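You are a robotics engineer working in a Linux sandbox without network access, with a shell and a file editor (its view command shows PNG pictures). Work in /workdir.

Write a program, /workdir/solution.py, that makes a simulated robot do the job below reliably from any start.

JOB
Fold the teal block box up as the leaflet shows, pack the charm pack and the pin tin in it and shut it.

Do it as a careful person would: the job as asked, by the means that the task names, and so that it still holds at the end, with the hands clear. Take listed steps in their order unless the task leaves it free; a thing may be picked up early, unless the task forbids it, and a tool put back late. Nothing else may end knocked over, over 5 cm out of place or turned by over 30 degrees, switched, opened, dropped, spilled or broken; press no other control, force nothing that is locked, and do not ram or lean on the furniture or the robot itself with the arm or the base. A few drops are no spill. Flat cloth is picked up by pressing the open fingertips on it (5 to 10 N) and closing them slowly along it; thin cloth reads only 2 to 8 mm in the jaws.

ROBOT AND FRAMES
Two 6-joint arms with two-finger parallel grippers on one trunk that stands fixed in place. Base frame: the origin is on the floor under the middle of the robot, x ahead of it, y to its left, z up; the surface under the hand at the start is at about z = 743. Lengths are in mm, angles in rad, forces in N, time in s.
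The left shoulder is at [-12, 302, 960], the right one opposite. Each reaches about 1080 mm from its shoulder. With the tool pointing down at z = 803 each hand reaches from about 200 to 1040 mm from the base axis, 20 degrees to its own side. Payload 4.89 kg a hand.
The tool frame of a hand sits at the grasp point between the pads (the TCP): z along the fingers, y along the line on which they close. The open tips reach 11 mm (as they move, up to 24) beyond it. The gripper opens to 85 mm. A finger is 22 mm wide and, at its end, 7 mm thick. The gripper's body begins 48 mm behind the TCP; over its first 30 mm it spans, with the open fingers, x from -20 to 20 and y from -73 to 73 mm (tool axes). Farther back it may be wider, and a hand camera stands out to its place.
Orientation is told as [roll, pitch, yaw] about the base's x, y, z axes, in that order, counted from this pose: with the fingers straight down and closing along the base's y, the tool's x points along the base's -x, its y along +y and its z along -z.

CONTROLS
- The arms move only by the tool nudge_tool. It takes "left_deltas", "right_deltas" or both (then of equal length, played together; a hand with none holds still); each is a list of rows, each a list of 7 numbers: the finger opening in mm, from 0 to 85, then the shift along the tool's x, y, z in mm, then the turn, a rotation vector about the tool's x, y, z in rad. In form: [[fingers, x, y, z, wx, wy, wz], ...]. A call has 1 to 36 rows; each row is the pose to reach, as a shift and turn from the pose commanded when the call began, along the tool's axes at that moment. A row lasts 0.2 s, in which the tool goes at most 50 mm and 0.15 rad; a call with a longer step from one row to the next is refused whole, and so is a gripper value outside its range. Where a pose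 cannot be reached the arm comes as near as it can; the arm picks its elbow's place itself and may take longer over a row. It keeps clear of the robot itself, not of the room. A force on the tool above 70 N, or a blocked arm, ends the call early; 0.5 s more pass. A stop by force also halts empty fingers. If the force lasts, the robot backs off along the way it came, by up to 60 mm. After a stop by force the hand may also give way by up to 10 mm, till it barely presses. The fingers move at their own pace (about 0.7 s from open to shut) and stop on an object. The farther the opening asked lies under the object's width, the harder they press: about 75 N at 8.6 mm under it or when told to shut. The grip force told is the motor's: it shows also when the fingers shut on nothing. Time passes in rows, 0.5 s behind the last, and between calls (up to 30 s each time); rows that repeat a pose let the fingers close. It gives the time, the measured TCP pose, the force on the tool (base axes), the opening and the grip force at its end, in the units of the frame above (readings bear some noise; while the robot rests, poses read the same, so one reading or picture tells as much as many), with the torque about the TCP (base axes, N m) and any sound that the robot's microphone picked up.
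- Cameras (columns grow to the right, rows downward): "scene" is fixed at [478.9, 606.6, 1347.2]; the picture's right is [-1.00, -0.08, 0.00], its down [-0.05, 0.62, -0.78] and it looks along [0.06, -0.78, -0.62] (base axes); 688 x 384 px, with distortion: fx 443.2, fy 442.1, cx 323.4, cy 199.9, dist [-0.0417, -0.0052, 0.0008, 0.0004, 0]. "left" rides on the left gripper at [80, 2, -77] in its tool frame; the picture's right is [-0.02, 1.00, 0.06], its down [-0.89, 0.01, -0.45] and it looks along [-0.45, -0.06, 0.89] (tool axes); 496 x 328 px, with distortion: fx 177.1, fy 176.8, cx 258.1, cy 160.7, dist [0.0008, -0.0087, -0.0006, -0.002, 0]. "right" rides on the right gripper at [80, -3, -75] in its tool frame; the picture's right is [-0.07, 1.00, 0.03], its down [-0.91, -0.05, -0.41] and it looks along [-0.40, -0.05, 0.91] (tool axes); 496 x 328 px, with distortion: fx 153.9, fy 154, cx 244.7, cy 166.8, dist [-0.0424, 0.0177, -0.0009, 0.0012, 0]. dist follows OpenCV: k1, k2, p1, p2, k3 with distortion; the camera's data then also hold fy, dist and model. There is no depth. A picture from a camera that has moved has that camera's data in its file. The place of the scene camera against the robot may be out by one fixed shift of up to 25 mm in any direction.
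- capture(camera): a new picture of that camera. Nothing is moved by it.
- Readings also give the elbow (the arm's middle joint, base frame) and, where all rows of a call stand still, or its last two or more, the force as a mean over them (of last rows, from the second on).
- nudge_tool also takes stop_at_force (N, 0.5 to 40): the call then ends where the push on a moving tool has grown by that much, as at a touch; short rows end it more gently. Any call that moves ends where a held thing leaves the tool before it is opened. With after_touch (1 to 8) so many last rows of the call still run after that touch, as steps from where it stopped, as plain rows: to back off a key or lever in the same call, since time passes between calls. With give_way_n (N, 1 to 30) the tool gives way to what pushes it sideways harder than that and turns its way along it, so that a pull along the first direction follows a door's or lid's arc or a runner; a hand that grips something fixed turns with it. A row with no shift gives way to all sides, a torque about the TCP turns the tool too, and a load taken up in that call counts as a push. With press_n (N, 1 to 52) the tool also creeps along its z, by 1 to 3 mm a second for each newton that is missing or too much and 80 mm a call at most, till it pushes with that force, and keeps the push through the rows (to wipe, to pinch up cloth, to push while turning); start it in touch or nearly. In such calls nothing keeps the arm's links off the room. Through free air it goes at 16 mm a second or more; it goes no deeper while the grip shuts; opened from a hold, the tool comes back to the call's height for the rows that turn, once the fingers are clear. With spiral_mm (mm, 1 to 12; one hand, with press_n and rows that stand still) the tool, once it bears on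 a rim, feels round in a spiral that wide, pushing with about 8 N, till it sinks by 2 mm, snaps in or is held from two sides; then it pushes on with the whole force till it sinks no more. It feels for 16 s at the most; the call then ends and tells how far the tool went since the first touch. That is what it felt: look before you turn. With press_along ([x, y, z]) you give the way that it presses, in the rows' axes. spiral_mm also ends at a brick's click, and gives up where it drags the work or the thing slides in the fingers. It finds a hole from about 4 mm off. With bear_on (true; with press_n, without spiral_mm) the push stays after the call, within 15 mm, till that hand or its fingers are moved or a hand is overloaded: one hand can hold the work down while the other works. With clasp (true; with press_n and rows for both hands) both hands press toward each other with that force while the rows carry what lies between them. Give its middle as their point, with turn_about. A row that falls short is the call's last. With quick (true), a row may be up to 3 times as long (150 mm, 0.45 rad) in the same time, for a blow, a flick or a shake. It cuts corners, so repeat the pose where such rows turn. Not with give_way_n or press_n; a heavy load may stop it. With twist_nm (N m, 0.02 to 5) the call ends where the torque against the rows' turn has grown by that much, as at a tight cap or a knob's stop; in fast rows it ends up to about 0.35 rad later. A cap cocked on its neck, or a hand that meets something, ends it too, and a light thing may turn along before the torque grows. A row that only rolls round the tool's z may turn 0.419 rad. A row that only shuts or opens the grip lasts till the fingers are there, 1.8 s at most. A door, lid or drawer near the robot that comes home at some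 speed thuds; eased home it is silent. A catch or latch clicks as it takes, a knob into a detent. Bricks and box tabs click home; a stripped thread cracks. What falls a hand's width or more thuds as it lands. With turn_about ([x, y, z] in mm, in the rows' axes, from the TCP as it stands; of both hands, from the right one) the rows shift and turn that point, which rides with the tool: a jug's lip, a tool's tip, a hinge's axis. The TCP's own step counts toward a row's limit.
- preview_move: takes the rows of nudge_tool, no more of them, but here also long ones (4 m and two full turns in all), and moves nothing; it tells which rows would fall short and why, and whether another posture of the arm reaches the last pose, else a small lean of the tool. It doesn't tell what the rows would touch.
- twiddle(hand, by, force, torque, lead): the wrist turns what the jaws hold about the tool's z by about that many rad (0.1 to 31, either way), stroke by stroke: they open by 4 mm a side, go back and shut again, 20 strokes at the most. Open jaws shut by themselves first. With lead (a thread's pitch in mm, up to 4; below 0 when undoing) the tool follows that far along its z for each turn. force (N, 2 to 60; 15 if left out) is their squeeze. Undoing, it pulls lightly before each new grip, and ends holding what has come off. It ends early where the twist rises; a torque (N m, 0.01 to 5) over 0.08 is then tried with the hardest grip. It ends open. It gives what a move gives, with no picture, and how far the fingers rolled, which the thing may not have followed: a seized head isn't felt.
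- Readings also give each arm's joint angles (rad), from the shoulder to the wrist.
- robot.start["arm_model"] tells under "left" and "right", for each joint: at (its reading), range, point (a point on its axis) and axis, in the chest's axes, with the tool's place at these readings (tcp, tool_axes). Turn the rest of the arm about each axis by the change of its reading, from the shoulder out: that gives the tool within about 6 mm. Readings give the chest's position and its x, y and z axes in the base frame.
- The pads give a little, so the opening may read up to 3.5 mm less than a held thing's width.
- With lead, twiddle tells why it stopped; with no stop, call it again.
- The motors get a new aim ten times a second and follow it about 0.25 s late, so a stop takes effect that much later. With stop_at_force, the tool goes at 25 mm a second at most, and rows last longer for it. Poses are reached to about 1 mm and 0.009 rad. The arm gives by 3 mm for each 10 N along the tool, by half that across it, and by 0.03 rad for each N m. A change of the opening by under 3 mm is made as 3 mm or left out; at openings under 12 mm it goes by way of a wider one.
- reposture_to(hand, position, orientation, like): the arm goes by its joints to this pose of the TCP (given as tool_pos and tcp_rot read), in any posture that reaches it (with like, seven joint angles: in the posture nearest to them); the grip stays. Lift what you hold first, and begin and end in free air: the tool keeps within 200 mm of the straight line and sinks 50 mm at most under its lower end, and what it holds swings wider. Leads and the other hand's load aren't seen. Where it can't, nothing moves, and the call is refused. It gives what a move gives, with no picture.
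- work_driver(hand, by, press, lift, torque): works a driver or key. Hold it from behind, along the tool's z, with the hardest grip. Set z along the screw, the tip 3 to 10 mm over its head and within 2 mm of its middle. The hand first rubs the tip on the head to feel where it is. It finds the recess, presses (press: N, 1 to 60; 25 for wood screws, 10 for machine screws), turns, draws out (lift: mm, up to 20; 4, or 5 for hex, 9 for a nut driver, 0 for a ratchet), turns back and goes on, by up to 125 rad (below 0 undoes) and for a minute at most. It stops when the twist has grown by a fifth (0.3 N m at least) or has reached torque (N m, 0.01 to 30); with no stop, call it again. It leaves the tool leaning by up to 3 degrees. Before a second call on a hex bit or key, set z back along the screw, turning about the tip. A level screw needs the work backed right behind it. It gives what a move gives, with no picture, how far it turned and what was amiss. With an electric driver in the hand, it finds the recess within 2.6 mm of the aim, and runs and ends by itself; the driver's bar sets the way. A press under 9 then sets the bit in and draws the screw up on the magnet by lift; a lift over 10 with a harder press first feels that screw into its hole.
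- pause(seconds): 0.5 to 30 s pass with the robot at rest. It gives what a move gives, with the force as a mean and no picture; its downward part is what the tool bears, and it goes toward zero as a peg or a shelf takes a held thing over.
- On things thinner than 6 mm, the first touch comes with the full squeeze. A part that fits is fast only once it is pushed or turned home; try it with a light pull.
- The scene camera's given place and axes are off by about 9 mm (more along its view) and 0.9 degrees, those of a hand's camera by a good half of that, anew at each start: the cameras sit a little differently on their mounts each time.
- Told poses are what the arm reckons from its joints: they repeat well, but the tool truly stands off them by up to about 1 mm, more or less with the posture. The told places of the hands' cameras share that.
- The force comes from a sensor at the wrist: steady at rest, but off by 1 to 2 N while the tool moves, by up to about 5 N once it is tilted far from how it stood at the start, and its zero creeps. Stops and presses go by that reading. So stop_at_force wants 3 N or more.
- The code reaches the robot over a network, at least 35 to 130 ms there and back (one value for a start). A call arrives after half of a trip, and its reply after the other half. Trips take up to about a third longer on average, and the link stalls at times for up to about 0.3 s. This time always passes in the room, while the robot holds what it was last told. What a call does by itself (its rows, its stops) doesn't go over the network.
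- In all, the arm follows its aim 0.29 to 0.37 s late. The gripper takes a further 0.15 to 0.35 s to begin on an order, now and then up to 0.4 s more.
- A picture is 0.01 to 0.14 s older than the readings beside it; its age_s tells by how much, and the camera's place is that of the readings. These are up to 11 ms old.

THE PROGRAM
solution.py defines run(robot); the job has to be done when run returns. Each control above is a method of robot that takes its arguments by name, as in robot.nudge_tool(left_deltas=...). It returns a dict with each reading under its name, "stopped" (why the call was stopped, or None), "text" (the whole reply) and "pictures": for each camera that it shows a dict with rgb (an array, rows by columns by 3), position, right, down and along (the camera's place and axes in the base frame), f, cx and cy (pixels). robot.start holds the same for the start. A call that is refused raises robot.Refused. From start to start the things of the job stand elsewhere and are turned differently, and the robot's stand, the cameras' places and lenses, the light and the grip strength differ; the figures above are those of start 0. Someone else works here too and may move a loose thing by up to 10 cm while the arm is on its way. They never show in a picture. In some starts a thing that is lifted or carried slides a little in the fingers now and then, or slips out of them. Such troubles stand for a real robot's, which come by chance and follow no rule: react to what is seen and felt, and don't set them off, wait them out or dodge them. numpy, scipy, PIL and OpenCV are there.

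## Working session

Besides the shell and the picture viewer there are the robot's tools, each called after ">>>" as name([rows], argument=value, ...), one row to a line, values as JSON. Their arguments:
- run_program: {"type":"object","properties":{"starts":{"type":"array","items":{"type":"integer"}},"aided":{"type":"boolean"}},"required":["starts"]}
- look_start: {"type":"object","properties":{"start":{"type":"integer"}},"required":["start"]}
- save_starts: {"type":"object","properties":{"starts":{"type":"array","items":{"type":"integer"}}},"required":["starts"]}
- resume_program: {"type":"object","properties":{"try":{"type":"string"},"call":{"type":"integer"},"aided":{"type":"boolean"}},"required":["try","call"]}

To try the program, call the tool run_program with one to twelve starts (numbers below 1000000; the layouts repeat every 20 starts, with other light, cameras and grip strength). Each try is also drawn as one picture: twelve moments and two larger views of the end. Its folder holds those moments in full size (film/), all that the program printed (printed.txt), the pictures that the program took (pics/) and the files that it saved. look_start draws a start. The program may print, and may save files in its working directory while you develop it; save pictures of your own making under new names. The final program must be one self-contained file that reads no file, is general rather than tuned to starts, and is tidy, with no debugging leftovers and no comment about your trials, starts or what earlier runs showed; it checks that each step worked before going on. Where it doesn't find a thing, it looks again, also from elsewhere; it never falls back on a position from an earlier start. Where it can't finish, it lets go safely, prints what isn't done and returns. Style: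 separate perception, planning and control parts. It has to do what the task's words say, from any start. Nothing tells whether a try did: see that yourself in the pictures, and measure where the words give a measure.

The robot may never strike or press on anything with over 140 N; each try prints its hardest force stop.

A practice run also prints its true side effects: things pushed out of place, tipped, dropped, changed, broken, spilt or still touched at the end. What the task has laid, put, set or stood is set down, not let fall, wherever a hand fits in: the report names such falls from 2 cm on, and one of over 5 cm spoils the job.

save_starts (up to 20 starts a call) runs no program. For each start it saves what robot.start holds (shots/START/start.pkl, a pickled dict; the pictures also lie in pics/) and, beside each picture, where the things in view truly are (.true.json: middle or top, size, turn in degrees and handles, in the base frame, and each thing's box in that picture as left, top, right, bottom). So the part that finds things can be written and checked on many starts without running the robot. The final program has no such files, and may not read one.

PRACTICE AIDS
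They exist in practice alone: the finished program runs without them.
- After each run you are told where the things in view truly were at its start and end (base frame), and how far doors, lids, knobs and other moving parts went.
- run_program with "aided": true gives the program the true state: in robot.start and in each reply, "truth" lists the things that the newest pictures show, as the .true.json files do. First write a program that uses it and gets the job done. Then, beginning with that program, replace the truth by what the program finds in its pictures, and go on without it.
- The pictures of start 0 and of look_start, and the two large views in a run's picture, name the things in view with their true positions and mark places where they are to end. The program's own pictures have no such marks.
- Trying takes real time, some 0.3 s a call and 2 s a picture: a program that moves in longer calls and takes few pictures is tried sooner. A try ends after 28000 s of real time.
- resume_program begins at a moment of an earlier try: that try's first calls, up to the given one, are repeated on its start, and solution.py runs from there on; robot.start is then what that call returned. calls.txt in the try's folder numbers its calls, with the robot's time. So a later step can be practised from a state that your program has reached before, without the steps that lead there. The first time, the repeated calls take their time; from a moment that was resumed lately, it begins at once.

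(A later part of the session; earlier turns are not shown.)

>>> run_program(starts=[600,603,604,606,607,608,610,611,612,615,616,619], aided=false)

```text
start 600: the program ran to its end; ended at 562 s after 380 calls; force stops 1, the hardest at 70 N; side effects: none; picture: runs/073_start600/film.png
truly, at the start (base frame, mm): teal block box middle [526.0, -116.0, 753.0], turned 12.0 degrees; charm pack middle [606.0, -469.0, 762.0], turned 94.0 degrees; teal block box inside top [526.0, -115.0, 755.0], turned 12.0 degrees; pin tin middle [431.0, -453.0, 764.0], turned 31.0 degrees; teal block box left side middle [420.0, -139.0, 753.0], turned to 0.0 degrees (shut 90.0, open 0.0); purple-edged project board middle [527.0, -112.0, 747.0], turned -97.0 degrees; teal block box back wall middle [503.0, -5.0, 753.0], turned to -0.0 degrees (shut 90.0, open 0.0); teal block box left back ear middle [397.0, -29.0, 753.0], turned to 0.0 degrees (shut 90.0, open 0.0); teal block box left front ear middle [444.0, -249.0, 753.0], turned to -0.0 degrees (shut 90.0, open 0.0); teal block box front wall middle [550.0, -227.0, 753.0], turned to -0.0 degrees (shut 90.0, open 0.0); teal block box right side middle [632.0, -94.0, 753.0], turned to -0.0 degrees (shut 90.0, open 0.0); teal block box right back ear middle [608.0, 16.0, 753.0], turned to 0.0 degrees (shut 90.0, open 0.0); teal block box lid middle [480.0, 100.0, 753.0], turned to -0.0 degrees (shut 90.0, open 0.0); teal block box left lid wing middle [384.0, 83.0, 753.0], turned to 0.0 degrees (shut 90.0, open 0.0); teal block box wall top middle [556.0, -256.0, 753.0], turned to -0.0 degrees (shut 90.0, open 0.0); teal block box inner wall middle [562.0, -285.0, 753.0], turned to -0.0 degrees (shut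 90.0, open 0.0)
truly, at the end (base frame, mm): teal block box wall top middle [543.0, -206.0, 806.0], turned to 91.4 degrees (shut 90.0, open 0.0); teal block box back wall middle [513.0, -38.0, 780.0], turned to 87.8 degrees (shut 90.0, open 0.0); teal block box front wall middle [544.0, -210.0, 780.0], turned to 89.5 degrees (shut 90.0, open 0.0); teal block box inner wall middle [542.0, -203.0, 780.0], turned to 87.8 degrees (shut 90.0, open 0.0); teal block box lid flap middle [541.0, -198.0, 778.0], turned to 85.2 degrees (shut 90.0, open 0.0); teal block box lid middle [527.0, -117.0, 803.0], turned to 94.5 degrees (shut 90.0, open 0.0); teal block box left side middle [448.0, -138.0, 780.0], turned to 89.7 degrees (shut 90.0, open 0.0); teal block box left lid wing middle [454.0, -133.0, 782.0], turned to 95.9 degrees (shut 90.0, open 0.0); teal block box right side middle [609.0, -110.0, 780.0], turned to 89.7 degrees (shut 90.0, open 0.0); purple-edged project board middle [528.0, -112.0, 747.0], turned -97.0 degrees; block box leaflet middle [862.0, -128.0, 875.0], turned -100.0 degrees
truly, parts that move: teal block box left side turns from 90 (shut) to 0 (open) degrees: 0 at the start, 0 to 162.1 on the way, 89.7 at the end; teal block box back wall turns from 90 (shut) to 0 (open) degrees: -0 at the start, -0.8 to 90.5 on the way, 87.8 at the end; teal block box left back ear turns from 90 (shut) to 0 (open) degrees: 0 at the start, -78.8 to 167 on the way, 89.5 at the end; teal block box left front ear turns from 90 (shut) to 0 (open) degrees: -0 at the start, -78.8 to 166.6 on the way, 89.6 at the end; teal block box front wall turns from 90 (shut) to 0 (open) degrees: -0 at the start, -0 to 90.5 on the way, 89.5 at the end; teal block box right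 side turns from 90 (shut) to 0 (open) degrees: -0 at the start, -0 to 161.7 on the way, 89.7 at the end; teal block box right back ear turns from 90 (shut) to 0 (open) degrees: 0 at the start, -78.9 to 166.9 on the way, 96.5 at the end; teal block box lid turns from 90 (shut) to 0 (open) degrees: -0 at the start, -0.5 to 94.6 on the way, 94.5 at the end
The box is folded, packed and shut.

start 603: the program ran to its end; ended at 543 s after 340 calls; force stops 0; side effects: none; picture: runs/073_start603/film.png
truly, at the start (base frame, mm): teal block box middle [669.0, 243.0, 752.0], turned 38.0 degrees; charm pack middle [778.0, -13.0, 760.0], turned -152.0 degrees; teal block box inside top [668.0, 244.0, 754.0], turned 38.0 degrees; pin tin middle [986.0, 73.0, 763.0], turned 17.0 degrees; teal block box right lid wing middle [608.0, 480.0, 752.0], turned to 0.0 degrees (shut 90.0, open 0.0); teal block box lid middle [533.0, 417.0, 752.0], turned to 0.0 degrees (shut 90.0, open 0.0); teal block box right back ear middle [685.0, 398.0, 752.0], turned to 0.0 degrees (shut 90.0, open 0.0); teal block box back wall middle [600.0, 332.0, 752.0], turned to -0.0 degrees (shut 90.0, open 0.0); teal block box lid flap middle [470.0, 499.0, 752.0], turned to 0.0 degrees (shut 90.0, open 0.0); teal block box left lid wing middle [454.0, 360.0, 752.0], turned to 0.0 degrees (shut 90.0, open 0.0); teal block box left back ear middle [515.0, 265.0, 752.0], turned to 0.0 degrees (shut 90.0, open 0.0); teal block box right side middle [755.0, 309.0, 752.0], turned to -0.0 degrees (shut 90.0, open 0.0); teal block box left front ear middle [654.0, 88.0, 752.0], turned to -0.0 degrees (shut 90.0, open 0.0); purple-edged project board middle [713.0, 241.0, 746.0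], turned -53.0 degrees; teal block box left side middle [584.0, 176.0, 752.0], turned to -0.0 degrees (shut 90.0, open 0.0); block box leaflet middle [915.0, 510.0, 875.0], turned -57.0 degrees
truly, at the end (base frame, mm): teal block box middle [673.0, 225.0, 752.0], turned 36.0 degrees; teal block box wall top middle [722.0, 158.0, 805.0], turned to 93.0 degrees (shut 90.0, open 0.0); teal block box front wall middle [724.0, 155.0, 779.0], turned to 89.5 degrees (shut 90.0, open 0.0); teal block box inner wall middle [720.0, 161.0, 779.0], turned to 86.2 degrees (shut 90.0, open 0.0); teal block box left front ear middle [680.0, 127.0, 779.0], turned to 89.6 degrees (shut 90.0, open 0.0); teal block box lid flap middle [717.0, 165.0, 777.0], turned to 85.6 degrees (shut 90.0, open 0.0); teal block box back wall middle [621.0, 296.0, 779.0], turned to 87.9 degrees (shut 90.0, open 0.0); teal block box left back ear middle [582.0, 261.0, 779.0], turned to 91.4 degrees (shut 90.0, open 0.0); teal block box lid middle [669.0, 231.0, 802.0], turned to 94.2 degrees (shut 90.0, open 0.0); teal block box left lid wing middle [610.0, 185.0, 782.0], turned to 97.1 degrees (shut 90.0, open 0.0); teal block box left side middle [607.0, 177.0, 779.0], turned to 89.7 degrees (shut 90.0, open 0.0); teal block box right side middle [739.0, 274.0, 779.0], turned to 89.7 degrees (shut 90.0, open 0.0); purple-edged project board middle [715.0, 242.0, 746.0], turned -53.0 degrees; block box leaflet middle [915.0, 510.0, 875.0], turned -57.0 degrees
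truly, parts that move: teal block box right lid wing turns from 90 (shut) to 0 (open) degrees: 0 at the start, 0 to 172 on the way, 97.1 at the end; teal block box lid turns from 90 (shut) to 0 (open) degrees: 0 at the start, -0.5 to 94.2 on the way, 94.2 at the end; teal block box right back ear turns from 90 (shut) to 0 (open) degrees: 0 at the start, -78.9 to 167.7 on the way, 90.1 at the end; teal block box back wall turns from 90 (shut) to 0 (open) degrees: -0 at the start, -1.6 to 90.5 on the way, 87.9 at the end; teal block box lid flap turns from 90 (shut) to 0 (open) degrees: 0 at the start, 0 to 116 on the way, 85.6 at the end; teal block box left lid wing turns from 90 (shut) to 0 (open) degrees: 0 at the start, 0 to 172 on the way, 97.1 at the end; teal block box left back ear turns from 90 (shut) to 0 (open) degrees: 0 at the start, -78.9 to 167.2 on the way, 91.4 at the end; teal block box right side turns from 90 (shut) to 0 (open) degrees: -0 at the start, -0 to 161.8 on the way, 89.7 at the end
The box is folded, packed and shut.

start 604: the program ran to its end; ended at 568 s after 351 calls; force stops 0; side effects: none; picture: runs/073_start604/film.png
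truly, at the start (base frame, mm): teal block box middle [724.0, 28.0, 741.0], turned 10.0 degrees; charm pack middle [825.0, -290.0, 749.0], turned -15.0 degrees; teal block box inside top [724.0, 30.0, 742.0], turned 10.0 degrees; pin tin middle [859.0, -159.0, 752.0], turned 29.0 degrees; teal block box left back ear middle [598.0, 119.0, 741.0], turned to 0.0 degrees (shut 90.0, open 0.0); teal block box left lid wing middle [588.0, 232.0, 741.0], turned to 0.0 degrees (shut 90.0, open 0.0); teal block box left side middle [618.0, 9.0, 741.0], turned to -0.0 degrees (shut 90.0, open 0.0); teal block box back wall middle [704.0, 140.0, 741.0], turned to -0.0 degrees (shut 90.0, open 0.0); teal block box inner wall middle [755.0, -142.0, 741.0], turned to -0.0 degrees (shut 90.0, open 0.0); teal block box lid middle [684.0, 246.0, 741.0], turned to 0.0 degrees (shut 90.0, open 0.0); teal block box wall top middle [750.0, -113.0, 741.0], turned to -0.0 degrees (shut 90.0, open 0.0); purple-edged project board middle [721.0, 30.0, 735.0], turned -87.0 degrees; teal block box left front ear middle [638.0, -102.0, 741.0], turned to -0.0 degrees (shut 90.0, open 0.0); teal block box front wall middle [745.0, -83.0, 741.0], turned to -0.0 degrees (shut 90.0, open 0.0); teal block box lid flap middle [666.0, 347.0, 741.0], turned to 0.0 degrees (shut 90.0, open 0.0); teal block box right back ear middle [810.0, 158.0, 741.0], turned to 0.0 degrees (shut 90.0, open 0.0)
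truly, at the end (base frame, mm): teal block box middle [748.0, 20.0, 741.0], turned -1.0 degrees; teal block box wall top middle [746.0, -63.0, 794.0], turned to 93.9 degrees (shut 90.0, open 0.0); teal block box front wall middle [746.0, -67.0, 768.0], turned to 89.5 degrees (shut 90.0, open 0.0); teal block box back wall middle [749.0, 108.0, 768.0], turned to 87.8 degrees (shut 90.0, open 0.0); teal block box left back ear middle [697.0, 105.0, 768.0], turned to 89.5 degrees (shut 90.0, open 0.0); teal block box inner wall middle [746.0, -60.0, 767.0], turned to 85.4 degrees (shut 90.0, open 0.0); teal block box lid flap middle [746.0, -55.0, 765.0], turned to 85.2 degrees (shut 90.0, open 0.0); teal block box lid middle [748.0, 27.0, 791.0], turned to 94.5 degrees (shut 90.0, open 0.0); teal block box left lid wing middle [674.0, 26.0, 770.0], turned to 97.4 degrees (shut 90.0, open 0.0); teal block box left side middle [666.0, 22.0, 768.0], turned to 89.7 degrees (shut 90.0, open 0.0); purple-edged project board middle [723.0, 31.0, 735.0], turned -87.0 degrees; teal block box right side middle [829.0, 19.0, 768.0], turned to 90.2 degrees (shut 90.0, open 0.0); block box leaflet middle [1047.0, -41.0, 863.0], turned -89.0 degrees
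truly, parts that move: teal block box left back ear turns from 90 (shut) to 0 (open) degrees: 0 at the start, -78.8 to 166.8 on the way, 89.5 at the end; teal block box left lid wing turns from 90 (shut) to 0 (open) degrees: 0 at the start, 0 to 172 on the way, 97.4 at the end; teal block box left side turns from 90 (shut) to 0 (open) degrees: -0 at the start, -0 to 162.2 on the way, 89.7 at the end; teal block box back wall turns from 90 (shut) to 0 (open) degrees: -0 at the start, -1.1 to 90.5 on the way, 87.8 at the end; teal block box inner wall turns from 90 (shut) to 0 (open) degrees: -0 at the start, -0 to 109.6 on the way, 85.4 at the end; teal block box lid turns from 90 (shut) to 0 (open) degrees: 0 at the start, -1.6 to 94.5 on the way, 94.5 at the end; teal block box wall top turns from 90 (shut) to 0 (open) degrees: -0 at the start, -0 to 93.9 on the way, 93.9 at the end; teal block box left front ear turns from 90 (shut) to 0 (open) degrees: -0 at the start, -78.8 to 167.3 on the way, 89.6 at the end
The box is folded, packed and shut.

start 606: the program ran to its end; ended at 572 s after 364 calls; force stops 0; side effects: none; picture: runs/073_start606/film.png
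truly, at the start (base frame, mm): teal block box middle [692.0, 136.0, 759.0], turned 41.0 degrees; charm pack middle [902.0, -16.0, 768.0], turned 112.0 degrees; teal block box inside top [691.0, 137.0, 760.0], turned 41.0 degrees; pin tin middle [987.0, -62.0, 770.0], turned -91.0 degrees; teal block box lid middle [548.0, 303.0, 759.0], turned to 0.0 degrees (shut 90.0, open 0.0); teal block box back wall middle [618.0, 221.0, 759.0], turned to -0.0 degrees (shut 90.0, open 0.0); teal block box left lid wing middle [471.0, 242.0, 759.0], turned to 0.0 degrees (shut 90.0, open 0.0); teal block box left back ear middle [537.0, 150.0, 759.0], turned to 0.0 degrees (shut 90.0, open 0.0); teal block box right lid wing middle [619.0, 370.0, 759.0], turned to 0.0 degrees (shut 90.0, open 0.0); teal block box lid flap middle [480.0, 381.0, 759.0], turned to -0.0 degrees (shut 90.0, open 0.0); teal block box right back ear middle [700.0, 292.0, 759.0], turned to 0.0 degrees (shut 90.0, open 0.0); teal block box left front ear middle [684.0, -20.0, 759.0], turned to -0.0 degrees (shut 90.0, open 0.0); teal block box left side middle [611.0, 65.0, 759.0], turned to -0.0 degrees (shut 90.0, open 0.0); teal block box right side middle [774.0, 207.0, 759.0], turned to -0.0 degrees (shut 90.0, open 0.0); teal block box inner wall middle [805.0, 5.0, 759.0], turned to 0.0 degrees (shut 90.0, open 0.0); purple-edged project board middle [784.0, 117.0, 753.0], turned -51.0 degrees
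truly, at the end (base frame, mm): teal block box middle [702.0, 134.0, 759.0], turned 39.0 degrees; teal block box inside top [701.0, 136.0, 760.0], turned 39.0 degrees; teal block box wall top middle [755.0, 70.0, 812.0], turned to 93.5 degrees (shut 90.0, open 0.0); teal block box front wall middle [757.0, 67.0, 786.0], turned to 89.5 degrees (shut 90.0, open 0.0); teal block box back wall middle [647.0, 202.0, 786.0], turned to 87.8 degrees (shut 90.0, open 0.0); teal block box left front ear middle [715.0, 37.0, 786.0], turned to 89.6 degrees (shut 90.0, open 0.0); teal block box inner wall middle [753.0, 73.0, 785.0], turned to 85.7 degrees (shut 90.0, open 0.0); teal block box left back ear middle [609.0, 166.0, 786.0], turned to 89.5 degrees (shut 90.0, open 0.0); teal block box lid flap middle [750.0, 76.0, 783.0], turned to 85.2 degrees (shut 90.0, open 0.0); teal block box lid middle [698.0, 140.0, 809.0], turned to 94.5 degrees (shut 90.0, open 0.0); purple-edged project board middle [786.0, 118.0, 753.0], turned -52.0 degrees; teal block box left lid wing middle [642.0, 91.0, 788.0], turned to 96.9 degrees (shut 90.0, open 0.0); teal block box left side middle [639.0, 83.0, 786.0], turned to 89.9 degrees (shut 90.0, open 0.0); teal block box right side middle [766.0, 186.0, 786.0], turned to 89.9 degrees (shut 90.0, open 0.0); block box leaflet middle [1080.0, 327.0, 881.0], turned -61.0 degrees
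truly, parts that move: teal block box lid turns from 90 (shut) to 0 (open) degrees: 0 at the start, -1.7 to 94.6 on the way, 94.5 at the end; teal block box back wall turns from 90 (shut) to 0 (open) degrees: -0 at the start, -1.6 to 90.5 on the way, 87.8 at the end; teal block box left lid wing turns from 90 (shut) to 0 (open) degrees: 0 at the start, 0 to 172 on the way, 96.9 at the end; teal block box left back ear turns from 90 (shut) to 0 (open) degrees: 0 at the start, -78.9 to 167.7 on the way, 89.5 at the end; teal block box right lid wing turns from 90 (shut) to 0 (open) degrees: 0 at the start, 0 to 172 on the way, 96.9 at the end; teal block box lid flap turns from 90 (shut) to 0 (open) degrees: -0 at the start, -0.6 to 107 on the way, 85.2 at the end; teal block box right back ear turns from 90 (shut) to 0 (open) degrees: 0 at the start, -78.9 to 171.4 on the way, 90 at the end; teal block box left front ear turns from 90 (shut) to 0 (open) degrees: -0 at the start, -78.8 to 167.6 on the way, 89.6 at the end
The box is folded, packed and shut.

start 607: the program ran to its end; ended at 333 s after 222 calls; force stops 0; side effects: kit front is still touched; kit inner is still touched; picture: runs/073_start607/film.png
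truly, at the start (base frame, mm): teal block box middle [703.0, 215.0, 745.0], turned 55.0 degrees; charm pack middle [824.0, -142.0, 754.0], turned -31.0 degrees; teal block box inside top [702.0, 216.0, 746.0], turned 55.0 degrees; pin tin middle [969.0, 2.0, 756.0], turned 8.0 degrees; teal block box right back ear middle [672.0, 368.0, 745.0], turned to 0.0 degrees (shut 90.0, open 0.0); teal block box right side middle [765.0, 304.0, 745.0], turned to -0.0 degrees (shut 90.0, open 0.0); teal block box back wall middle [610.0, 279.0, 745.0], turned to -0.0 degrees (shut 90.0, open 0.0); purple-edged project board middle [700.0, 218.0, 739.0], turned -51.0 degrees; teal block box right lid wing middle [574.0, 423.0, 745.0], turned to 0.0 degrees (shut 90.0, open 0.0); teal block box lid middle [521.0, 341.0, 745.0], turned to 0.0 degrees (shut 90.0, open 0.0); teal block box right front ear middle [857.0, 239.0, 745.0], turned to -0.0 degrees (shut 90.0, open 0.0); block box leaflet middle [970.0, 429.0, 867.0], turned -46.0 degrees; teal block box front wall middle [796.0, 150.0, 745.0], turned to -0.0 degrees (shut 90.0, open 0.0); teal block box left back ear middle [549.0, 190.0, 745.0], turned to 0.0 degrees (shut 90.0, open 0.0); teal block box left side middle [641.0, 126.0, 745.0], turned to -0.0 degrees (shut 90.0, open 0.0); teal block box wall top middle [821.0, 133.0, 745.0], turned to -0.0 degrees (shut 90.0, open 0.0)
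truly, at the end (base frame, mm): teal block box middle [862.0, 62.0, 785.0], turned 51.0 degrees; charm pack middle [826.0, -142.0, 754.0], turned -31.0 degrees; teal block box inside top [860.0, 63.0, 786.0], turned 51.0 degrees; pin tin middle [970.0, 3.0, 756.0], turned 8.0 degrees; teal block box inner wall middle [928.0, 9.0, 858.0], turned to 74.0 degrees (shut 90.0, open 0.0); teal block box wall top middle [948.0, -8.0, 850.0], turned to 35.8 degrees (shut 90.0, open 0.0); teal block box left front ear middle [890.0, -28.0, 827.0], turned to 87.9 degrees (shut 90.0, open 0.0); teal block box front wall middle [938.0, 0.0, 824.0], turned to 50.4 degrees (shut 90.0, open 0.0); teal block box right back ear middle [827.0, 158.0, 797.0], turned to 88.3 degrees (shut 90.0, open 0.0); teal block box right front ear middle [957.0, 54.0, 827.0], turned to 86.8 degrees (shut 90.0, open 0.0); teal block box back wall middle [775.0, 132.0, 766.0], turned to 2.7 degrees (shut 90.0, open 0.0); teal block box left back ear middle [762.0, 75.0, 797.0], turned to 91.8 degrees (shut 90.0, open 0.0); teal block box left side middle [807.0, 1.0, 812.0], turned to 88.8 degrees (shut 90.0, open 0.0); teal block box right side middle [910.0, 129.0, 811.0], turned to 87.8 degrees (shut 90.0, open 0.0); teal block box lid middle [692.0, 199.0, 756.0], turned to 2.7 degrees (shut 90.0, open 0.0); purple-edged project board middle [703.0, 218.0, 739.0], turned -51.0 degrees
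truly, parts that move: teal block box right back ear turns from 90 (shut) to 0 (open) degrees: 0 at the start, -78.9 to 167.4 on the way, 88.3 at the end; teal block box right side turns from 90 (shut) to 0 (open) degrees: -0 at the start, -0 to 161.8 on the way, 87.8 at the end; teal block box back wall turns from 90 (shut) to 0 (open) degrees: -0 at the start, -2.3 to 2.8 on the way, 2.7 at the end; teal block box right lid wing turns from 90 (shut) to 0 (open) degrees: 0 at the start, 0 to 0 on the way, 0 at the end; teal block box lid turns from 90 (shut) to 0 (open) degrees: 0 at the start, -0.6 to 2.8 on the way, 2.7 at the end; teal block box right front ear turns from 90 (shut) to 0 (open) degrees: -0 at the start, -78.9 to 166.8 on the way, 86.8 at the end; teal block box front wall turns from 90 (shut) to 0 (open) degrees: -0 at the start, -0 to 90.6 on the way, 50.4 at the end; teal block box left back ear turns from 90 (shut) to 0 (open) degrees: 0 at the start, -78.8 to 170.5 on the way, 91.8 at the end
Could not roll the front wall over and lock it: the box does not look as it should.
Not done: roll the front wall over and lock it; fold up the back wall; fold the left wing of the lid; fold the right wing of the lid; fold the flap of the lid; pack the first of the two items; pack the second item; shut the box.

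start 608: the program ran to its end; ended at 563 s after 373 calls; force stops 0; side effects: none; picture: runs/073_start608/film.png
truly, at the start (base frame, mm): teal block box middle [666.0, 201.0, 756.0], turned -165.0 degrees; charm pack middle [910.0, -82.0, 764.0], turned 135.0 degrees; teal block box inside top [666.0, 200.0, 757.0], turned -165.0 degrees; pin tin middle [915.0, -184.0, 763.0], turned -139.0 degrees; teal block box inner wall middle [620.0, 368.0, 756.0], turned to 0.0 degrees (shut 90.0, open 0.0); teal block box wall top middle [628.0, 340.0, 756.0], turned to 0.0 degrees (shut 90.0, open 0.0); teal block box front wall middle [636.0, 311.0, 756.0], turned to -0.0 degrees (shut 90.0, open 0.0); teal block box left front ear middle [740.0, 338.0, 756.0], turned to -0.0 degrees (shut 90.0, open 0.0); teal block box right front ear middle [532.0, 282.0, 756.0], turned to -0.0 degrees (shut 90.0, open 0.0); teal block box right lid wing middle [630.0, -41.0, 756.0], turned to 0.0 degrees (shut 90.0, open 0.0); teal block box left side middle [770.0, 230.0, 756.0], turned to -0.0 degrees (shut 90.0, open 0.0); teal block box lid flap middle [751.0, -112.0, 756.0], turned to 0.0 degrees (shut 90.0, open 0.0); teal block box right side middle [561.0, 173.0, 756.0], turned to -0.0 degrees (shut 90.0, open 0.0); teal block box lid middle [724.0, -12.0, 756.0], turned to 0.0 degrees (shut 90.0, open 0.0); teal block box right back ear middle [591.0, 65.0, 756.0], turned to 0.0 degrees (shut 90.0, open 0.0); purple-edged project board middle [697.0, 138.0, 750.0], turned -57.0 degrees
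truly, at the end (base frame, mm): teal block box wall top middle [649.0, 287.0, 809.0], turned to 90.3 degrees (shut 90.0, open 0.0); teal block box right front ear middle [599.0, 273.0, 783.0], turned to 89.6 degrees (shut 90.0, open 0.0); teal block box back wall middle [696.0, 123.0, 783.0], turned to 88.5 degrees (shut 90.0, open 0.0); teal block box front wall middle [648.0, 290.0, 783.0], turned to 89.5 degrees (shut 90.0, open 0.0); teal block box inner wall middle [650.0, 284.0, 783.0], turned to 88.9 degrees (shut 90.0, open 0.0); teal block box lid flap middle [651.0, 280.0, 780.0], turned to 86.1 degrees (shut 90.0, open 0.0); teal block box lid middle [674.0, 201.0, 806.0], turned to 93.8 degrees (shut 90.0, open 0.0); purple-edged project board middle [701.0, 140.0, 750.0], turned -57.0 degrees; teal block box right side middle [593.0, 185.0, 783.0], turned to 89.6 degrees (shut 90.0, open 0.0); teal block box right lid wing middle [601.0, 183.0, 785.0], turned to 96.9 degrees (shut 90.0, open 0.0); teal block box left side middle [751.0, 229.0, 783.0], turned to 89.6 degrees (shut 90.0, open 0.0); block box leaflet middle [967.0, 313.0, 878.0], turned -55.0 degrees
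truly, parts that move: teal block box inner wall turns from 90 (shut) to 0 (open) degrees: 0 at the start, 0 to 102.7 on the way, 88.9 at the end; teal block box wall top turns from 90 (shut) to 0 (open) degrees: 0 at the start, 0 to 92.7 on the way, 90.3 at the end; teal block box front wall turns from 90 (shut) to 0 (open) degrees: -0 at the start, -0 to 90.7 on the way, 89.5 at the end; teal block box left front ear turns from 90 (shut) to 0 (open) degrees: -0 at the start, -78.9 to 167.1 on the way, 89.6 at the end; teal block box right front ear turns from 90 (shut) to 0 (open) degrees: -0 at the start, -78.9 to 171.1 on the way, 89.6 at the end; teal block box right lid wing turns from 90 (shut) to 0 (open) degrees: 0 at the start, 0 to 172 on the way, 96.9 at the end; teal block box left side turns from 90 (shut) to 0 (open) degrees: -0 at the start, -0 to 161.7 on the way, 89.6 at the end; teal block box lid flap turns from 90 (shut) to 0 (open) degrees: 0 at the start, 0 to 108.8 on the way, 86.1 at the end
The box is folded, packed and shut.

start 610: the program ran to its end; ended at 554 s after 358 calls; force stops 0; side effects: none; picture: runs/073_start610/film.png
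truly, at the start (base frame, mm): teal block box middle [730.0, 186.0, 753.0], turned 37.0 degrees; charm pack middle [751.0, -103.0, 762.0], turned 174.0 degrees; teal block box inside top [729.0, 187.0, 755.0], turned 37.0 degrees; pin tin middle [881.0, -150.0, 764.0], turned 164.0 degrees; teal block box lid middle [597.0, 362.0, 753.0], turned to 0.0 degrees (shut 90.0, open 0.0); teal block box right lid wing middle [673.0, 424.0, 753.0], turned to 0.0 degrees (shut 90.0, open 0.0); teal block box back wall middle [662.0, 276.0, 753.0], turned to -0.0 degrees (shut 90.0, open 0.0); teal block box right back ear middle [749.0, 341.0, 753.0], turned to 0.0 degrees (shut 90.0, open 0.0); teal block box left lid wing middle [517.0, 306.0, 753.0], turned to 0.0 degrees (shut 90.0, open 0.0); teal block box lid flap middle [534.0, 444.0, 753.0], turned to 0.0 degrees (shut 90.0, open 0.0); teal block box left back ear middle [576.0, 210.0, 753.0], turned to 0.0 degrees (shut 90.0, open 0.0); purple-edged project board middle [733.0, 184.0, 747.0], turned -58.0 degrees; teal block box right side middle [817.0, 251.0, 753.0], turned to -0.0 degrees (shut 90.0, open 0.0); teal block box left side middle [644.0, 120.0, 753.0], turned to -0.0 degrees (shut 90.0, open 0.0); teal block box front wall middle [799.0, 95.0, 753.0], turned to -0.0 degrees (shut 90.0, open 0.0); teal block box right front ear middle [884.0, 161.0, 753.0], turned to -0.0 degrees (shut 90.0, open 0.0)
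truly, at the end (base frame, mm): teal block box middle [734.0, 179.0, 753.0], turned 36.0 degrees; teal block box inside top [733.0, 180.0, 755.0], turned 36.0 degrees; teal block box wall top middle [784.0, 111.0, 806.0], turned to 93.3 degrees (shut 90.0, open 0.0); teal block box back wall middle [682.0, 249.0, 780.0], turned to 87.8 degrees (shut 90.0, open 0.0); teal block box left front ear middle [741.0, 80.0, 780.0], turned to 89.6 degrees (shut 90.0, open 0.0); teal block box front wall middle [785.0, 108.0, 780.0], turned to 89.5 degrees (shut 90.0, open 0.0); teal block box inner wall middle [781.0, 114.0, 780.0], turned to 86.0 degrees (shut 90.0, open 0.0); teal block box left back ear middle [643.0, 215.0, 780.0], turned to 89.5 degrees (shut 90.0, open 0.0); teal block box lid flap middle [779.0, 118.0, 778.0], turned to 85.2 degrees (shut 90.0, open 0.0); teal block box lid middle [730.0, 184.0, 803.0], turned to 94.5 degrees (shut 90.0, open 0.0); teal block box left side middle [668.0, 130.0, 780.0], turned to 89.8 degrees (shut 90.0, open 0.0); teal block box left lid wing middle [671.0, 138.0, 782.0], turned to 96.6 degrees (shut 90.0, open 0.0); teal block box right side middle [800.0, 227.0, 780.0], turned to 89.8 degrees (shut 90.0, open 0.0); purple-edged project board middle [734.0, 185.0, 747.0], turned -58.0 degrees; block box leaflet middle [1079.0, 221.0, 876.0], turned -61.0 degrees
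truly, parts that move: teal block box lid turns from 90 (shut) to 0 (open) degrees: 0 at the start, -0.1 to 94.6 on the way, 94.5 at the end; teal block box right lid wing turns from 90 (shut) to 0 (open) degrees: 0 at the start, 0 to 172 on the way, 96.7 at the end; teal block box back wall turns from 90 (shut) to 0 (open) degrees: -0 at the start, -0.5 to 90.5 on the way, 87.8 at the end; teal block box right back ear turns from 90 (shut) to 0 (open) degrees: 0 at the start, -78.9 to 166.2 on the way, 90 at the end; teal block box left lid wing turns from 90 (shut) to 0 (open) degrees: 0 at the start, 0 to 172 on the way, 96.6 at the end; teal block box lid flap turns from 90 (shut) to 0 (open) degrees: 0 at the start, 0 to 107.2 on the way, 85.2 at the end; teal block box left back ear turns from 90 (shut) to 0 (open) degrees: 0 at the start, -78.8 to 168.4 on the way, 89.5 at the end; teal block box right side turns from 90 (shut) to 0 (open) degrees: -0 at the start, -0 to 161.9 on the way, 89.8 at the end
The box is folded, packed and shut.

start 611: the program ran to its end; ended at 558 s after 353 calls; force stops 0; side effects: none; picture: runs/073_start611/film.png
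truly, at the start (base frame, mm): teal block box middle [507.0, 154.0, 746.0], turned -3.0 degrees; charm pack middle [487.0, -188.0, 755.0], turned 178.0 degrees; teal block box inside top [507.0, 156.0, 747.0], turned -3.0 degrees; pin tin middle [685.0, -144.0, 755.0], turned 133.0 degrees; block box leaflet middle [788.0, 259.0, 868.0], turned -79.0 degrees; teal block box right back ear middle [621.0, 261.0, 746.0], turned to 0.0 degrees (shut 90.0, open 0.0); teal block box right side middle [615.0, 149.0, 746.0], turned to -0.0 degrees (shut 90.0, open 0.0); teal block box back wall middle [513.0, 267.0, 746.0], turned to -0.0 degrees (shut 90.0, open 0.0); purple-edged project board middle [508.0, 158.0, 740.0], turned -74.0 degrees; teal block box right lid wing middle [617.0, 374.0, 746.0], turned to 0.0 degrees (shut 90.0, open 0.0); teal block box right front ear middle [609.0, 36.0, 746.0], turned to -0.0 degrees (shut 90.0, open 0.0); teal block box lid middle [519.0, 375.0, 746.0], turned to 0.0 degrees (shut 90.0, open 0.0); teal block box front wall middle [501.0, 41.0, 746.0], turned to -0.0 degrees (shut 90.0, open 0.0); teal block box left back ear middle [405.0, 272.0, 746.0], turned to 0.0 degrees (shut 90.0, open 0.0); teal block box left side middle [399.0, 160.0, 746.0], turned to -0.0 degrees (shut 90.0, open 0.0); teal block box inner wall middle [498.0, -18.0, 746.0], turned to -0.0 degrees (shut 90.0, open 0.0)
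truly, at the end (base frame, mm): teal block box wall top middle [482.0, 63.0, 799.0], turned to 91.1 degrees (shut 90.0, open 0.0); teal block box front wall middle [482.0, 60.0, 773.0], turned to 89.5 degrees (shut 90.0, open 0.0); teal block box inner wall middle [482.0, 67.0, 773.0], turned to 88.2 degrees (shut 90.0, open 0.0); teal block box back wall middle [492.0, 234.0, 773.0], turned to 87.9 degrees (shut 90.0, open 0.0); teal block box lid middle [488.0, 154.0, 796.0], turned to 94.4 degrees (shut 90.0, open 0.0); teal block box left lid wing middle [413.0, 155.0, 775.0], turned to 97.0 degrees (shut 90.0, open 0.0); teal block box left side middle [406.0, 151.0, 773.0], turned to 89.7 degrees (shut 90.0, open 0.0); teal block box right side middle [569.0, 142.0, 773.0], turned to 89.7 degrees (shut 90.0, open 0.0); purple-edged project board middle [512.0, 159.0, 740.0], turned -74.0 degrees; block box leaflet middle [789.0, 259.0, 868.0], turned -79.0 degrees
truly, parts that move: teal block box right back ear turns from 90 (shut) to 0 (open) degrees: 0 at the start, -78.9 to 168.8 on the way, 90 at the end; teal block box right side turns from 90 (shut) to 0 (open) degrees: -0 at the start, -0 to 161.7 on the way, 89.7 at the end; teal block box back wall turns from 90 (shut) to 0 (open) degrees: -0 at the start, -0.6 to 90.5 on the way, 87.9 at the end; teal block box right lid wing turns from 90 (shut) to 0 (open) degrees: 0 at the start, 0 to 172 on the way, 97 at the end; teal block box right front ear turns from 90 (shut) to 0 (open) degrees: -0 at the start, -78.9 to 167.5 on the way, 89.6 at the end; teal block box lid turns from 90 (shut) to 0 (open) degrees: 0 at the start, -1.3 to 94.4 on the way, 94.4 at the end; teal block box front wall turns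 from 90 (shut) to 0 (open) degrees: -0 at the start, -0 to 90.5 on the way, 89.5 at the end; teal block box left back ear turns from 90 (shut) to 0 (open) degrees: 0 at the start, -78.8 to 169.5 on the way, 92.4 at the end
The box is folded, packed and shut.

start 612: the program ran to its end; ended at 545 s after 352 calls; force stops 0; side effects: none; picture: runs/073_start612/film.png
truly, at the start (base frame, mm): teal block box middle [402.0, -70.0, 749.0], turned 8.0 degrees; charm pack middle [370.0, -352.0, 758.0], turned 82.0 degrees; teal block box inside top [402.0, -68.0, 751.0], turned 8.0 degrees; pin tin middle [563.0, -297.0, 760.0], turned -71.0 degrees; block box leaflet middle [751.0, -106.0, 871.0], turned -86.0 degrees; teal block box right side middle [509.0, -54.0, 749.0], turned to -0.0 degrees (shut 90.0, open 0.0); teal block box right back ear middle [493.0, 57.0, 749.0], turned to 0.0 degrees (shut 90.0, open 0.0); teal block box right front ear middle [525.0, -166.0, 749.0], turned to -0.0 degrees (shut 90.0, open 0.0); teal block box right lid wing middle [467.0, 167.0, 749.0], turned to 0.0 degrees (shut 90.0, open 0.0); teal block box back wall middle [386.0, 42.0, 749.0], turned to -0.0 degrees (shut 90.0, open 0.0); teal block box inner wall middle [427.0, -240.0, 749.0], turned to 0.0 degrees (shut 90.0, open 0.0); purple-edged project board middle [418.0, -104.0, 743.0], turned -87.0 degrees; teal block box wall top middle [423.0, -211.0, 749.0], turned to -0.0 degrees (shut 90.0, open 0.0); teal block box left front ear middle [312.0, -196.0, 749.0], turned to -0.0 degrees (shut 90.0, open 0.0); teal block box front wall middle [419.0, -182.0, 749.0], turned to -0.0 degrees (shut 90.0, open 0.0); teal block box lid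 middle [371.0, 149.0, 749.0], turned to 0.0 degrees (shut 90.0, open 0.0)
truly, at the end (base frame, mm): teal block box middle [402.0, -90.0, 749.0], turned 6.0 degrees; teal block box wall top middle [411.0, -173.0, 802.0], turned to 93.1 degrees (shut 90.0, open 0.0); teal block box front wall middle [412.0, -176.0, 776.0], turned to 89.5 degrees (shut 90.0, open 0.0); teal block box left front ear middle [359.0, -178.0, 776.0], turned to 89.6 degrees (shut 90.0, open 0.0); teal block box inner wall middle [411.0, -169.0, 776.0], turned to 86.6 degrees (shut 90.0, open 0.0); teal block box lid flap middle [410.0, -165.0, 774.0], turned to 84.7 degrees (shut 90.0, open 0.0); teal block box back wall middle [392.0, -3.0, 776.0], turned to 87.8 degrees (shut 90.0, open 0.0); teal block box left back ear middle [341.0, -13.0, 776.0], turned to 89.5 degrees (shut 90.0, open 0.0); teal block box lid middle [401.0, -83.0, 799.0], turned to 94.5 degrees (shut 90.0, open 0.0); teal block box left lid wing middle [327.0, -94.0, 778.0], turned to 97.0 degrees (shut 90.0, open 0.0); teal block box left side middle [321.0, -99.0, 776.0], turned to 89.9 degrees (shut 90.0, open 0.0); purple-edged project board middle [419.0, -104.0, 743.0], turned -87.0 degrees; teal block box right side middle [483.0, -80.0, 776.0], turned to 90.2 degrees (shut 90.0, open 0.0); block box leaflet middle [751.0, -106.0, 871.0], turned -86.0 degrees
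truly, parts that move: teal block box right side turns from 90 (shut) to 0 (open) degrees: -0 at the start, -0 to 161.9 on the way, 90.2 at the end; teal block box right back ear turns from 90 (shut) to 0 (open) degrees: 0 at the start, -78.9 to 168 on the way, 90 at the end; teal block box right front ear turns from 90 (shut) to 0 (open) degrees: -0 at the start, -78.9 to 166.6 on the way, 89.6 at the end; teal block box right lid wing turns from 90 (shut) to 0 (open) degrees: 0 at the start, 0 to 172 on the way, 97 at the end; teal block box back wall turns from 90 (shut) to 0 (open) degrees: -0 at the start, -0.6 to 90.5 on the way, 87.8 at the end; teal block box inner wall turns from 90 (shut) to 0 (open) degrees: 0 at the start, 0 to 106.6 on the way, 86.6 at the end; teal block box wall top turns from 90 (shut) to 0 (open) degrees: -0 at the start, -0 to 94.9 on the way, 93.1 at the end; teal block box left front ear turns from 90 (shut) to 0 (open) degrees: -0 at the start, -78.9 to 167.4 on the way, 89.6 at the end
The box is folded, packed and shut.

start 615: the program ran to its end; ended at 551 s after 358 calls; force stops 0; side effects: none; picture: runs/073_start615/film.png
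truly, at the start (base frame, mm): teal block box middle [511.0, 192.0, 743.0], turned 2.0 degrees; charm pack middle [510.0, -233.0, 751.0], turned 3.0 degrees; teal block box inside top [511.0, 194.0, 744.0], turned 2.0 degrees; pin tin middle [701.0, -90.0, 753.0], turned -110.0 degrees; teal block box right back ear middle [614.0, 309.0, 743.0], turned to 0.0 degrees (shut 90.0, open 0.0); teal block box right lid wing middle [599.0, 421.0, 743.0], turned to 0.0 degrees (shut 90.0, open 0.0); teal block box right side middle [619.0, 197.0, 743.0], turned to -0.0 degrees (shut 90.0, open 0.0); teal block box back wall middle [506.0, 305.0, 743.0], turned to -0.0 degrees (shut 90.0, open 0.0); teal block box lid middle [502.0, 413.0, 743.0], turned to -0.0 degrees (shut 90.0, open 0.0); purple-edged project board middle [556.0, 120.0, 737.0], turned -78.0 degrees; teal block box right front ear middle [623.0, 84.0, 743.0], turned to -0.0 degrees (shut 90.0, open 0.0); teal block box left back ear middle [398.0, 300.0, 743.0], turned to 0.0 degrees (shut 90.0, open 0.0); block box leaflet middle [877.0, 111.0, 865.0], turned -84.0 degrees; teal block box lid flap middle [497.0, 517.0, 743.0], turned to -0.0 degrees (shut 90.0, open 0.0); teal block box inner wall middle [518.0, 20.0, 743.0], turned to 0.0 degrees (shut 90.0, open 0.0); teal block box left lid wing middle [404.0, 413.0, 743.0], turned to 0.0 degrees (shut 90.0, open 0.0)
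truly, at the end (base frame, mm): teal block box wall top middle [509.0, 87.0, 796.0], turned to 93.4 degrees (shut 90.0, open 0.0); teal block box front wall middle [509.0, 84.0, 770.0], turned to 89.5 degrees (shut 90.0, open 0.0); teal block box inner wall middle [509.0, 91.0, 769.0], turned to 85.9 degrees (shut 90.0, open 0.0); teal block box lid flap middle [509.0, 96.0, 767.0], turned to 85.2 degrees (shut 90.0, open 0.0); teal block box back wall middle [502.0, 259.0, 770.0], turned to 87.8 degrees (shut 90.0, open 0.0); teal block box lid middle [505.0, 178.0, 793.0], turned to 94.5 degrees (shut 90.0, open 0.0); purple-edged project board middle [559.0, 122.0, 737.0], turned -78.0 degrees; teal block box left lid wing middle [431.0, 172.0, 772.0], turned to 96.5 degrees (shut 90.0, open 0.0); teal block box right side middle [587.0, 174.0, 770.0], turned to 89.9 degrees (shut 90.0, open 0.0); teal block box left side middle [424.0, 168.0, 770.0], turned to 89.9 degrees (shut 90.0, open 0.0); block box leaflet middle [877.0, 111.0, 865.0], turned -84.0 degrees
truly, parts that move: teal block box right back ear turns from 90 (shut) to 0 (open) degrees: 0 at the start, -78.9 to 168.5 on the way, 89.5 at the end; teal block box right lid wing turns from 90 (shut) to 0 (open) degrees: 0 at the start, 0 to 172 on the way, 96.5 at the end; teal block box right side turns from 90 (shut) to 0 (open) degrees: -0 at the start, -0 to 161.9 on the way, 89.9 at the end; teal block box back wall turns from 90 (shut) to 0 (open) degrees: -0 at the start, -0.5 to 90.5 on the way, 87.8 at the end; teal block box lid turns from 90 (shut) to 0 (open) degrees: -0 at the start, -1.6 to 94.6 on the way, 94.5 at the end; teal block box right front ear turns from 90 (shut) to 0 (open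) degrees: -0 at the start, -78.9 to 166.2 on the way, 89.6 at the end; teal block box left back ear turns from 90 (shut) to 0 (open) degrees: 0 at the start, -78.8 to 167.1 on the way, 91.1 at the end; teal block box lid flap turns from 90 (shut) to 0 (open) degrees: -0 at the start, -0 to 107.6 on the way, 85.2 at the end
The box is folded, packed and shut.

start 616: the program ran to its end; ended at 557 s after 366 calls; force stops 0; side effects: none; picture: runs/073_start616/film.png
truly, at the start (base frame, mm): teal block box middle [721.0, 154.0, 760.0], turned 53.0 degrees; charm pack middle [834.0, -107.0, 769.0], turned -121.0 degrees; teal block box inside top [720.0, 155.0, 762.0], turned 53.0 degrees; pin tin middle [889.0, -145.0, 771.0], turned 176.0 degrees; teal block box right back ear middle [696.0, 308.0, 760.0], turned to 0.0 degrees (shut 90.0, open 0.0); teal block box back wall middle [631.0, 223.0, 760.0], turned to -0.0 degrees (shut 90.0, open 0.0); teal block box right side middle [786.0, 241.0, 760.0], turned to -0.0 degrees (shut 90.0, open 0.0); teal block box right lid wing middle [601.0, 368.0, 760.0], turned to 0.0 degrees (shut 90.0, open 0.0); teal block box lid middle [545.0, 288.0, 760.0], turned to 0.0 degrees (shut 90.0, open 0.0); purple-edged project board middle [715.0, 153.0, 754.0], turned -53.0 degrees; teal block box left back ear middle [566.0, 136.0, 760.0], turned to 0.0 degrees (shut 90.0, open 0.0); teal block box left lid wing middle [483.0, 212.0, 760.0], turned to 0.0 degrees (shut 90.0, open 0.0); teal block box left side middle [656.0, 68.0, 760.0], turned to -0.0 degrees (shut 90.0, open 0.0); teal block box lid flap middle [462.0, 350.0, 760.0], turned to 0.0 degrees (shut 90.0, open 0.0); teal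 block box right front ear middle [876.0, 172.0, 760.0], turned to -0.0 degrees (shut 90.0, open 0.0); teal block box front wall middle [811.0, 86.0, 760.0], turned to -0.0 degrees (shut 90.0, open 0.0)
truly, at the end (base frame, mm): teal block box inside top [715.0, 149.0, 762.0], turned 52.0 degrees; teal block box wall top middle [782.0, 97.0, 814.0], turned to 83.1 degrees (shut 90.0, open 0.0); teal block box back wall middle [647.0, 201.0, 787.0], turned to 87.8 degrees (shut 90.0, open 0.0); teal block box front wall middle [785.0, 95.0, 787.0], turned to 89.5 degrees (shut 90.0, open 0.0); teal block box inner wall middle [779.0, 99.0, 788.0], turned to 96.0 degrees (shut 90.0, open 0.0); teal block box lid flap middle [775.0, 102.0, 785.0], turned to 85.3 degrees (shut 90.0, open 0.0); teal block box lid middle [710.0, 152.0, 810.0], turned to 94.5 degrees (shut 90.0, open 0.0); teal block box left side middle [666.0, 83.0, 787.0], turned to 89.7 degrees (shut 90.0, open 0.0); teal block box left lid wing middle [666.0, 91.0, 789.0], turned to 95.1 degrees (shut 90.0, open 0.0); teal block box right side middle [766.0, 212.0, 787.0], turned to 89.7 degrees (shut 90.0, open 0.0); purple-edged project board middle [701.0, 148.0, 754.0], turned -52.0 degrees; block box leaflet middle [977.0, 364.0, 882.0], turned -57.0 degrees
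truly, parts that move: teal block box right back ear turns from 90 (shut) to 0 (open) degrees: 0 at the start, -78.9 to 169.9 on the way, 89.8 at the end; teal block box back wall turns from 90 (shut) to 0 (open) degrees: -0 at the start, -2.1 to 90.5 on the way, 87.8 at the end; teal block box right side turns from 90 (shut) to 0 (open) degrees: -0 at the start, -0 to 161.8 on the way, 89.7 at the end; teal block box right lid wing turns from 90 (shut) to 0 (open) degrees: 0 at the start, 0 to 172 on the way, 95.4 at the end; teal block box lid turns from 90 (shut) to 0 (open) degrees: 0 at the start, -0.6 to 94.6 on the way, 94.5 at the end; teal block box left back ear turns from 90 (shut) to 0 (open) degrees: 0 at the start, -78.9 to 166.7 on the way, 90 at the end; teal block box left lid wing turns from 90 (shut) to 0 (open) degrees: 0 at the start, 0 to 172 on the way, 95.1 at the end; teal block box left side turns from 90 (shut) to 0 (open) degrees: -0 at the start, -0 to 162 on the way, 89.7 at the end
The box is folded, packed and shut.

start 619: the program ran to its end; ended at 544 s after 348 calls; force stops 0; side effects: none; picture: runs/073_start619/film.png
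truly, at the start (base frame, mm): teal block box middle [723.0, 76.0, 749.0], turned -3.0 degrees; charm pack middle [799.0, -296.0, 757.0], turned 170.0 degrees; teal block box inside top [724.0, 78.0, 751.0], turned -3.0 degrees; pin tin middle [763.0, -180.0, 760.0], turned 139.0 degrees; teal block box left back ear middle [621.0, 194.0, 749.0], turned to 0.0 degrees (shut 90.0, open 0.0); teal block box left side middle [615.0, 82.0, 749.0], turned to -0.0 degrees (shut 90.0, open 0.0); teal block box left lid wing middle [637.0, 306.0, 749.0], turned to 0.0 degrees (shut 90.0, open 0.0); teal block box back wall middle [729.0, 189.0, 749.0], turned to -0.0 degrees (shut 90.0, open 0.0); purple-edged project board middle [720.0, 81.0, 743.0], turned -84.0 degrees; teal block box left front ear middle [610.0, -31.0, 749.0], turned to -0.0 degrees (shut 90.0, open 0.0); teal block box lid middle [735.0, 297.0, 749.0], turned to 0.0 degrees (shut 90.0, open 0.0); teal block box inner wall middle [715.0, -96.0, 749.0], turned to 0.0 degrees (shut 90.0, open 0.0); teal block box wall top middle [716.0, -67.0, 749.0], turned to -0.0 degrees (shut 90.0, open 0.0); teal block box front wall middle [718.0, -37.0, 749.0], turned to -0.0 degrees (shut 90.0, open 0.0); teal block box right back ear middle [837.0, 183.0, 749.0], turned to 0.0 degrees (shut 90.0, open 0.0); teal block box right side middle [832.0, 71.0, 749.0], turned to -0.0 degrees (shut 90.0, open 0.0)
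truly, at the end (base frame, mm): teal block box wall top middle [679.0, -22.0, 802.0], turned to 93.4 degrees (shut 90.0, open 0.0); teal block box front wall middle [678.0, -25.0, 776.0], turned to 89.5 degrees (shut 90.0, open 0.0); teal block box inner wall middle [680.0, -18.0, 776.0], turned to 85.8 degrees (shut 90.0, open 0.0); teal block box back wall middle [728.0, 142.0, 776.0], turned to 88.5 degrees (shut 90.0, open 0.0); teal block box left lid wing middle [632.0, 83.0, 779.0], turned to 96.8 degrees (shut 90.0, open 0.0); teal block box lid middle [704.0, 64.0, 799.0], turned to 93.8 degrees (shut 90.0, open 0.0); teal block box left side middle [625.0, 82.0, 776.0], turned to 89.9 degrees (shut 90.0, open 0.0); teal block box right side middle [781.0, 35.0, 776.0], turned to 89.9 degrees (shut 90.0, open 0.0); purple-edged project board middle [722.0, 82.0, 743.0], turned -84.0 degrees; block box leaflet middle [1095.0, 14.0, 872.0], turned -85.0 degrees
truly, parts that move: teal block box left back ear turns from 90 (shut) to 0 (open) degrees: 0 at the start, -78.8 to 167.6 on the way, 97.2 at the end; teal block box left side turns from 90 (shut) to 0 (open) degrees: -0 at the start, -0 to 162.1 on the way, 89.9 at the end; teal block box left lid wing turns from 90 (shut) to 0 (open) degrees: 0 at the start, 0 to 172 on the way, 96.8 at the end; teal block box back wall turns from 90 (shut) to 0 (open) degrees: -0 at the start, -0.7 to 90.7 on the way, 88.5 at the end; teal block box left front ear turns from 90 (shut) to 0 (open) degrees: -0 at the start, -78.8 to 167.5 on the way, 89.6 at the end; teal block box lid turns from 90 (shut) to 0 (open) degrees: 0 at the start, -1 to 93.8 on the way, 93.8 at the end; teal block box inner wall turns from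 90 (shut) to 0 (open) degrees: 0 at the start, 0 to 109.4 on the way, 85.8 at the end; teal block box wall top turns from 90 (shut) to 0 (open) degrees: -0 at the start, -0 to 95 on the way, 93.4 at the end
The box is folded, packed and shut.
```

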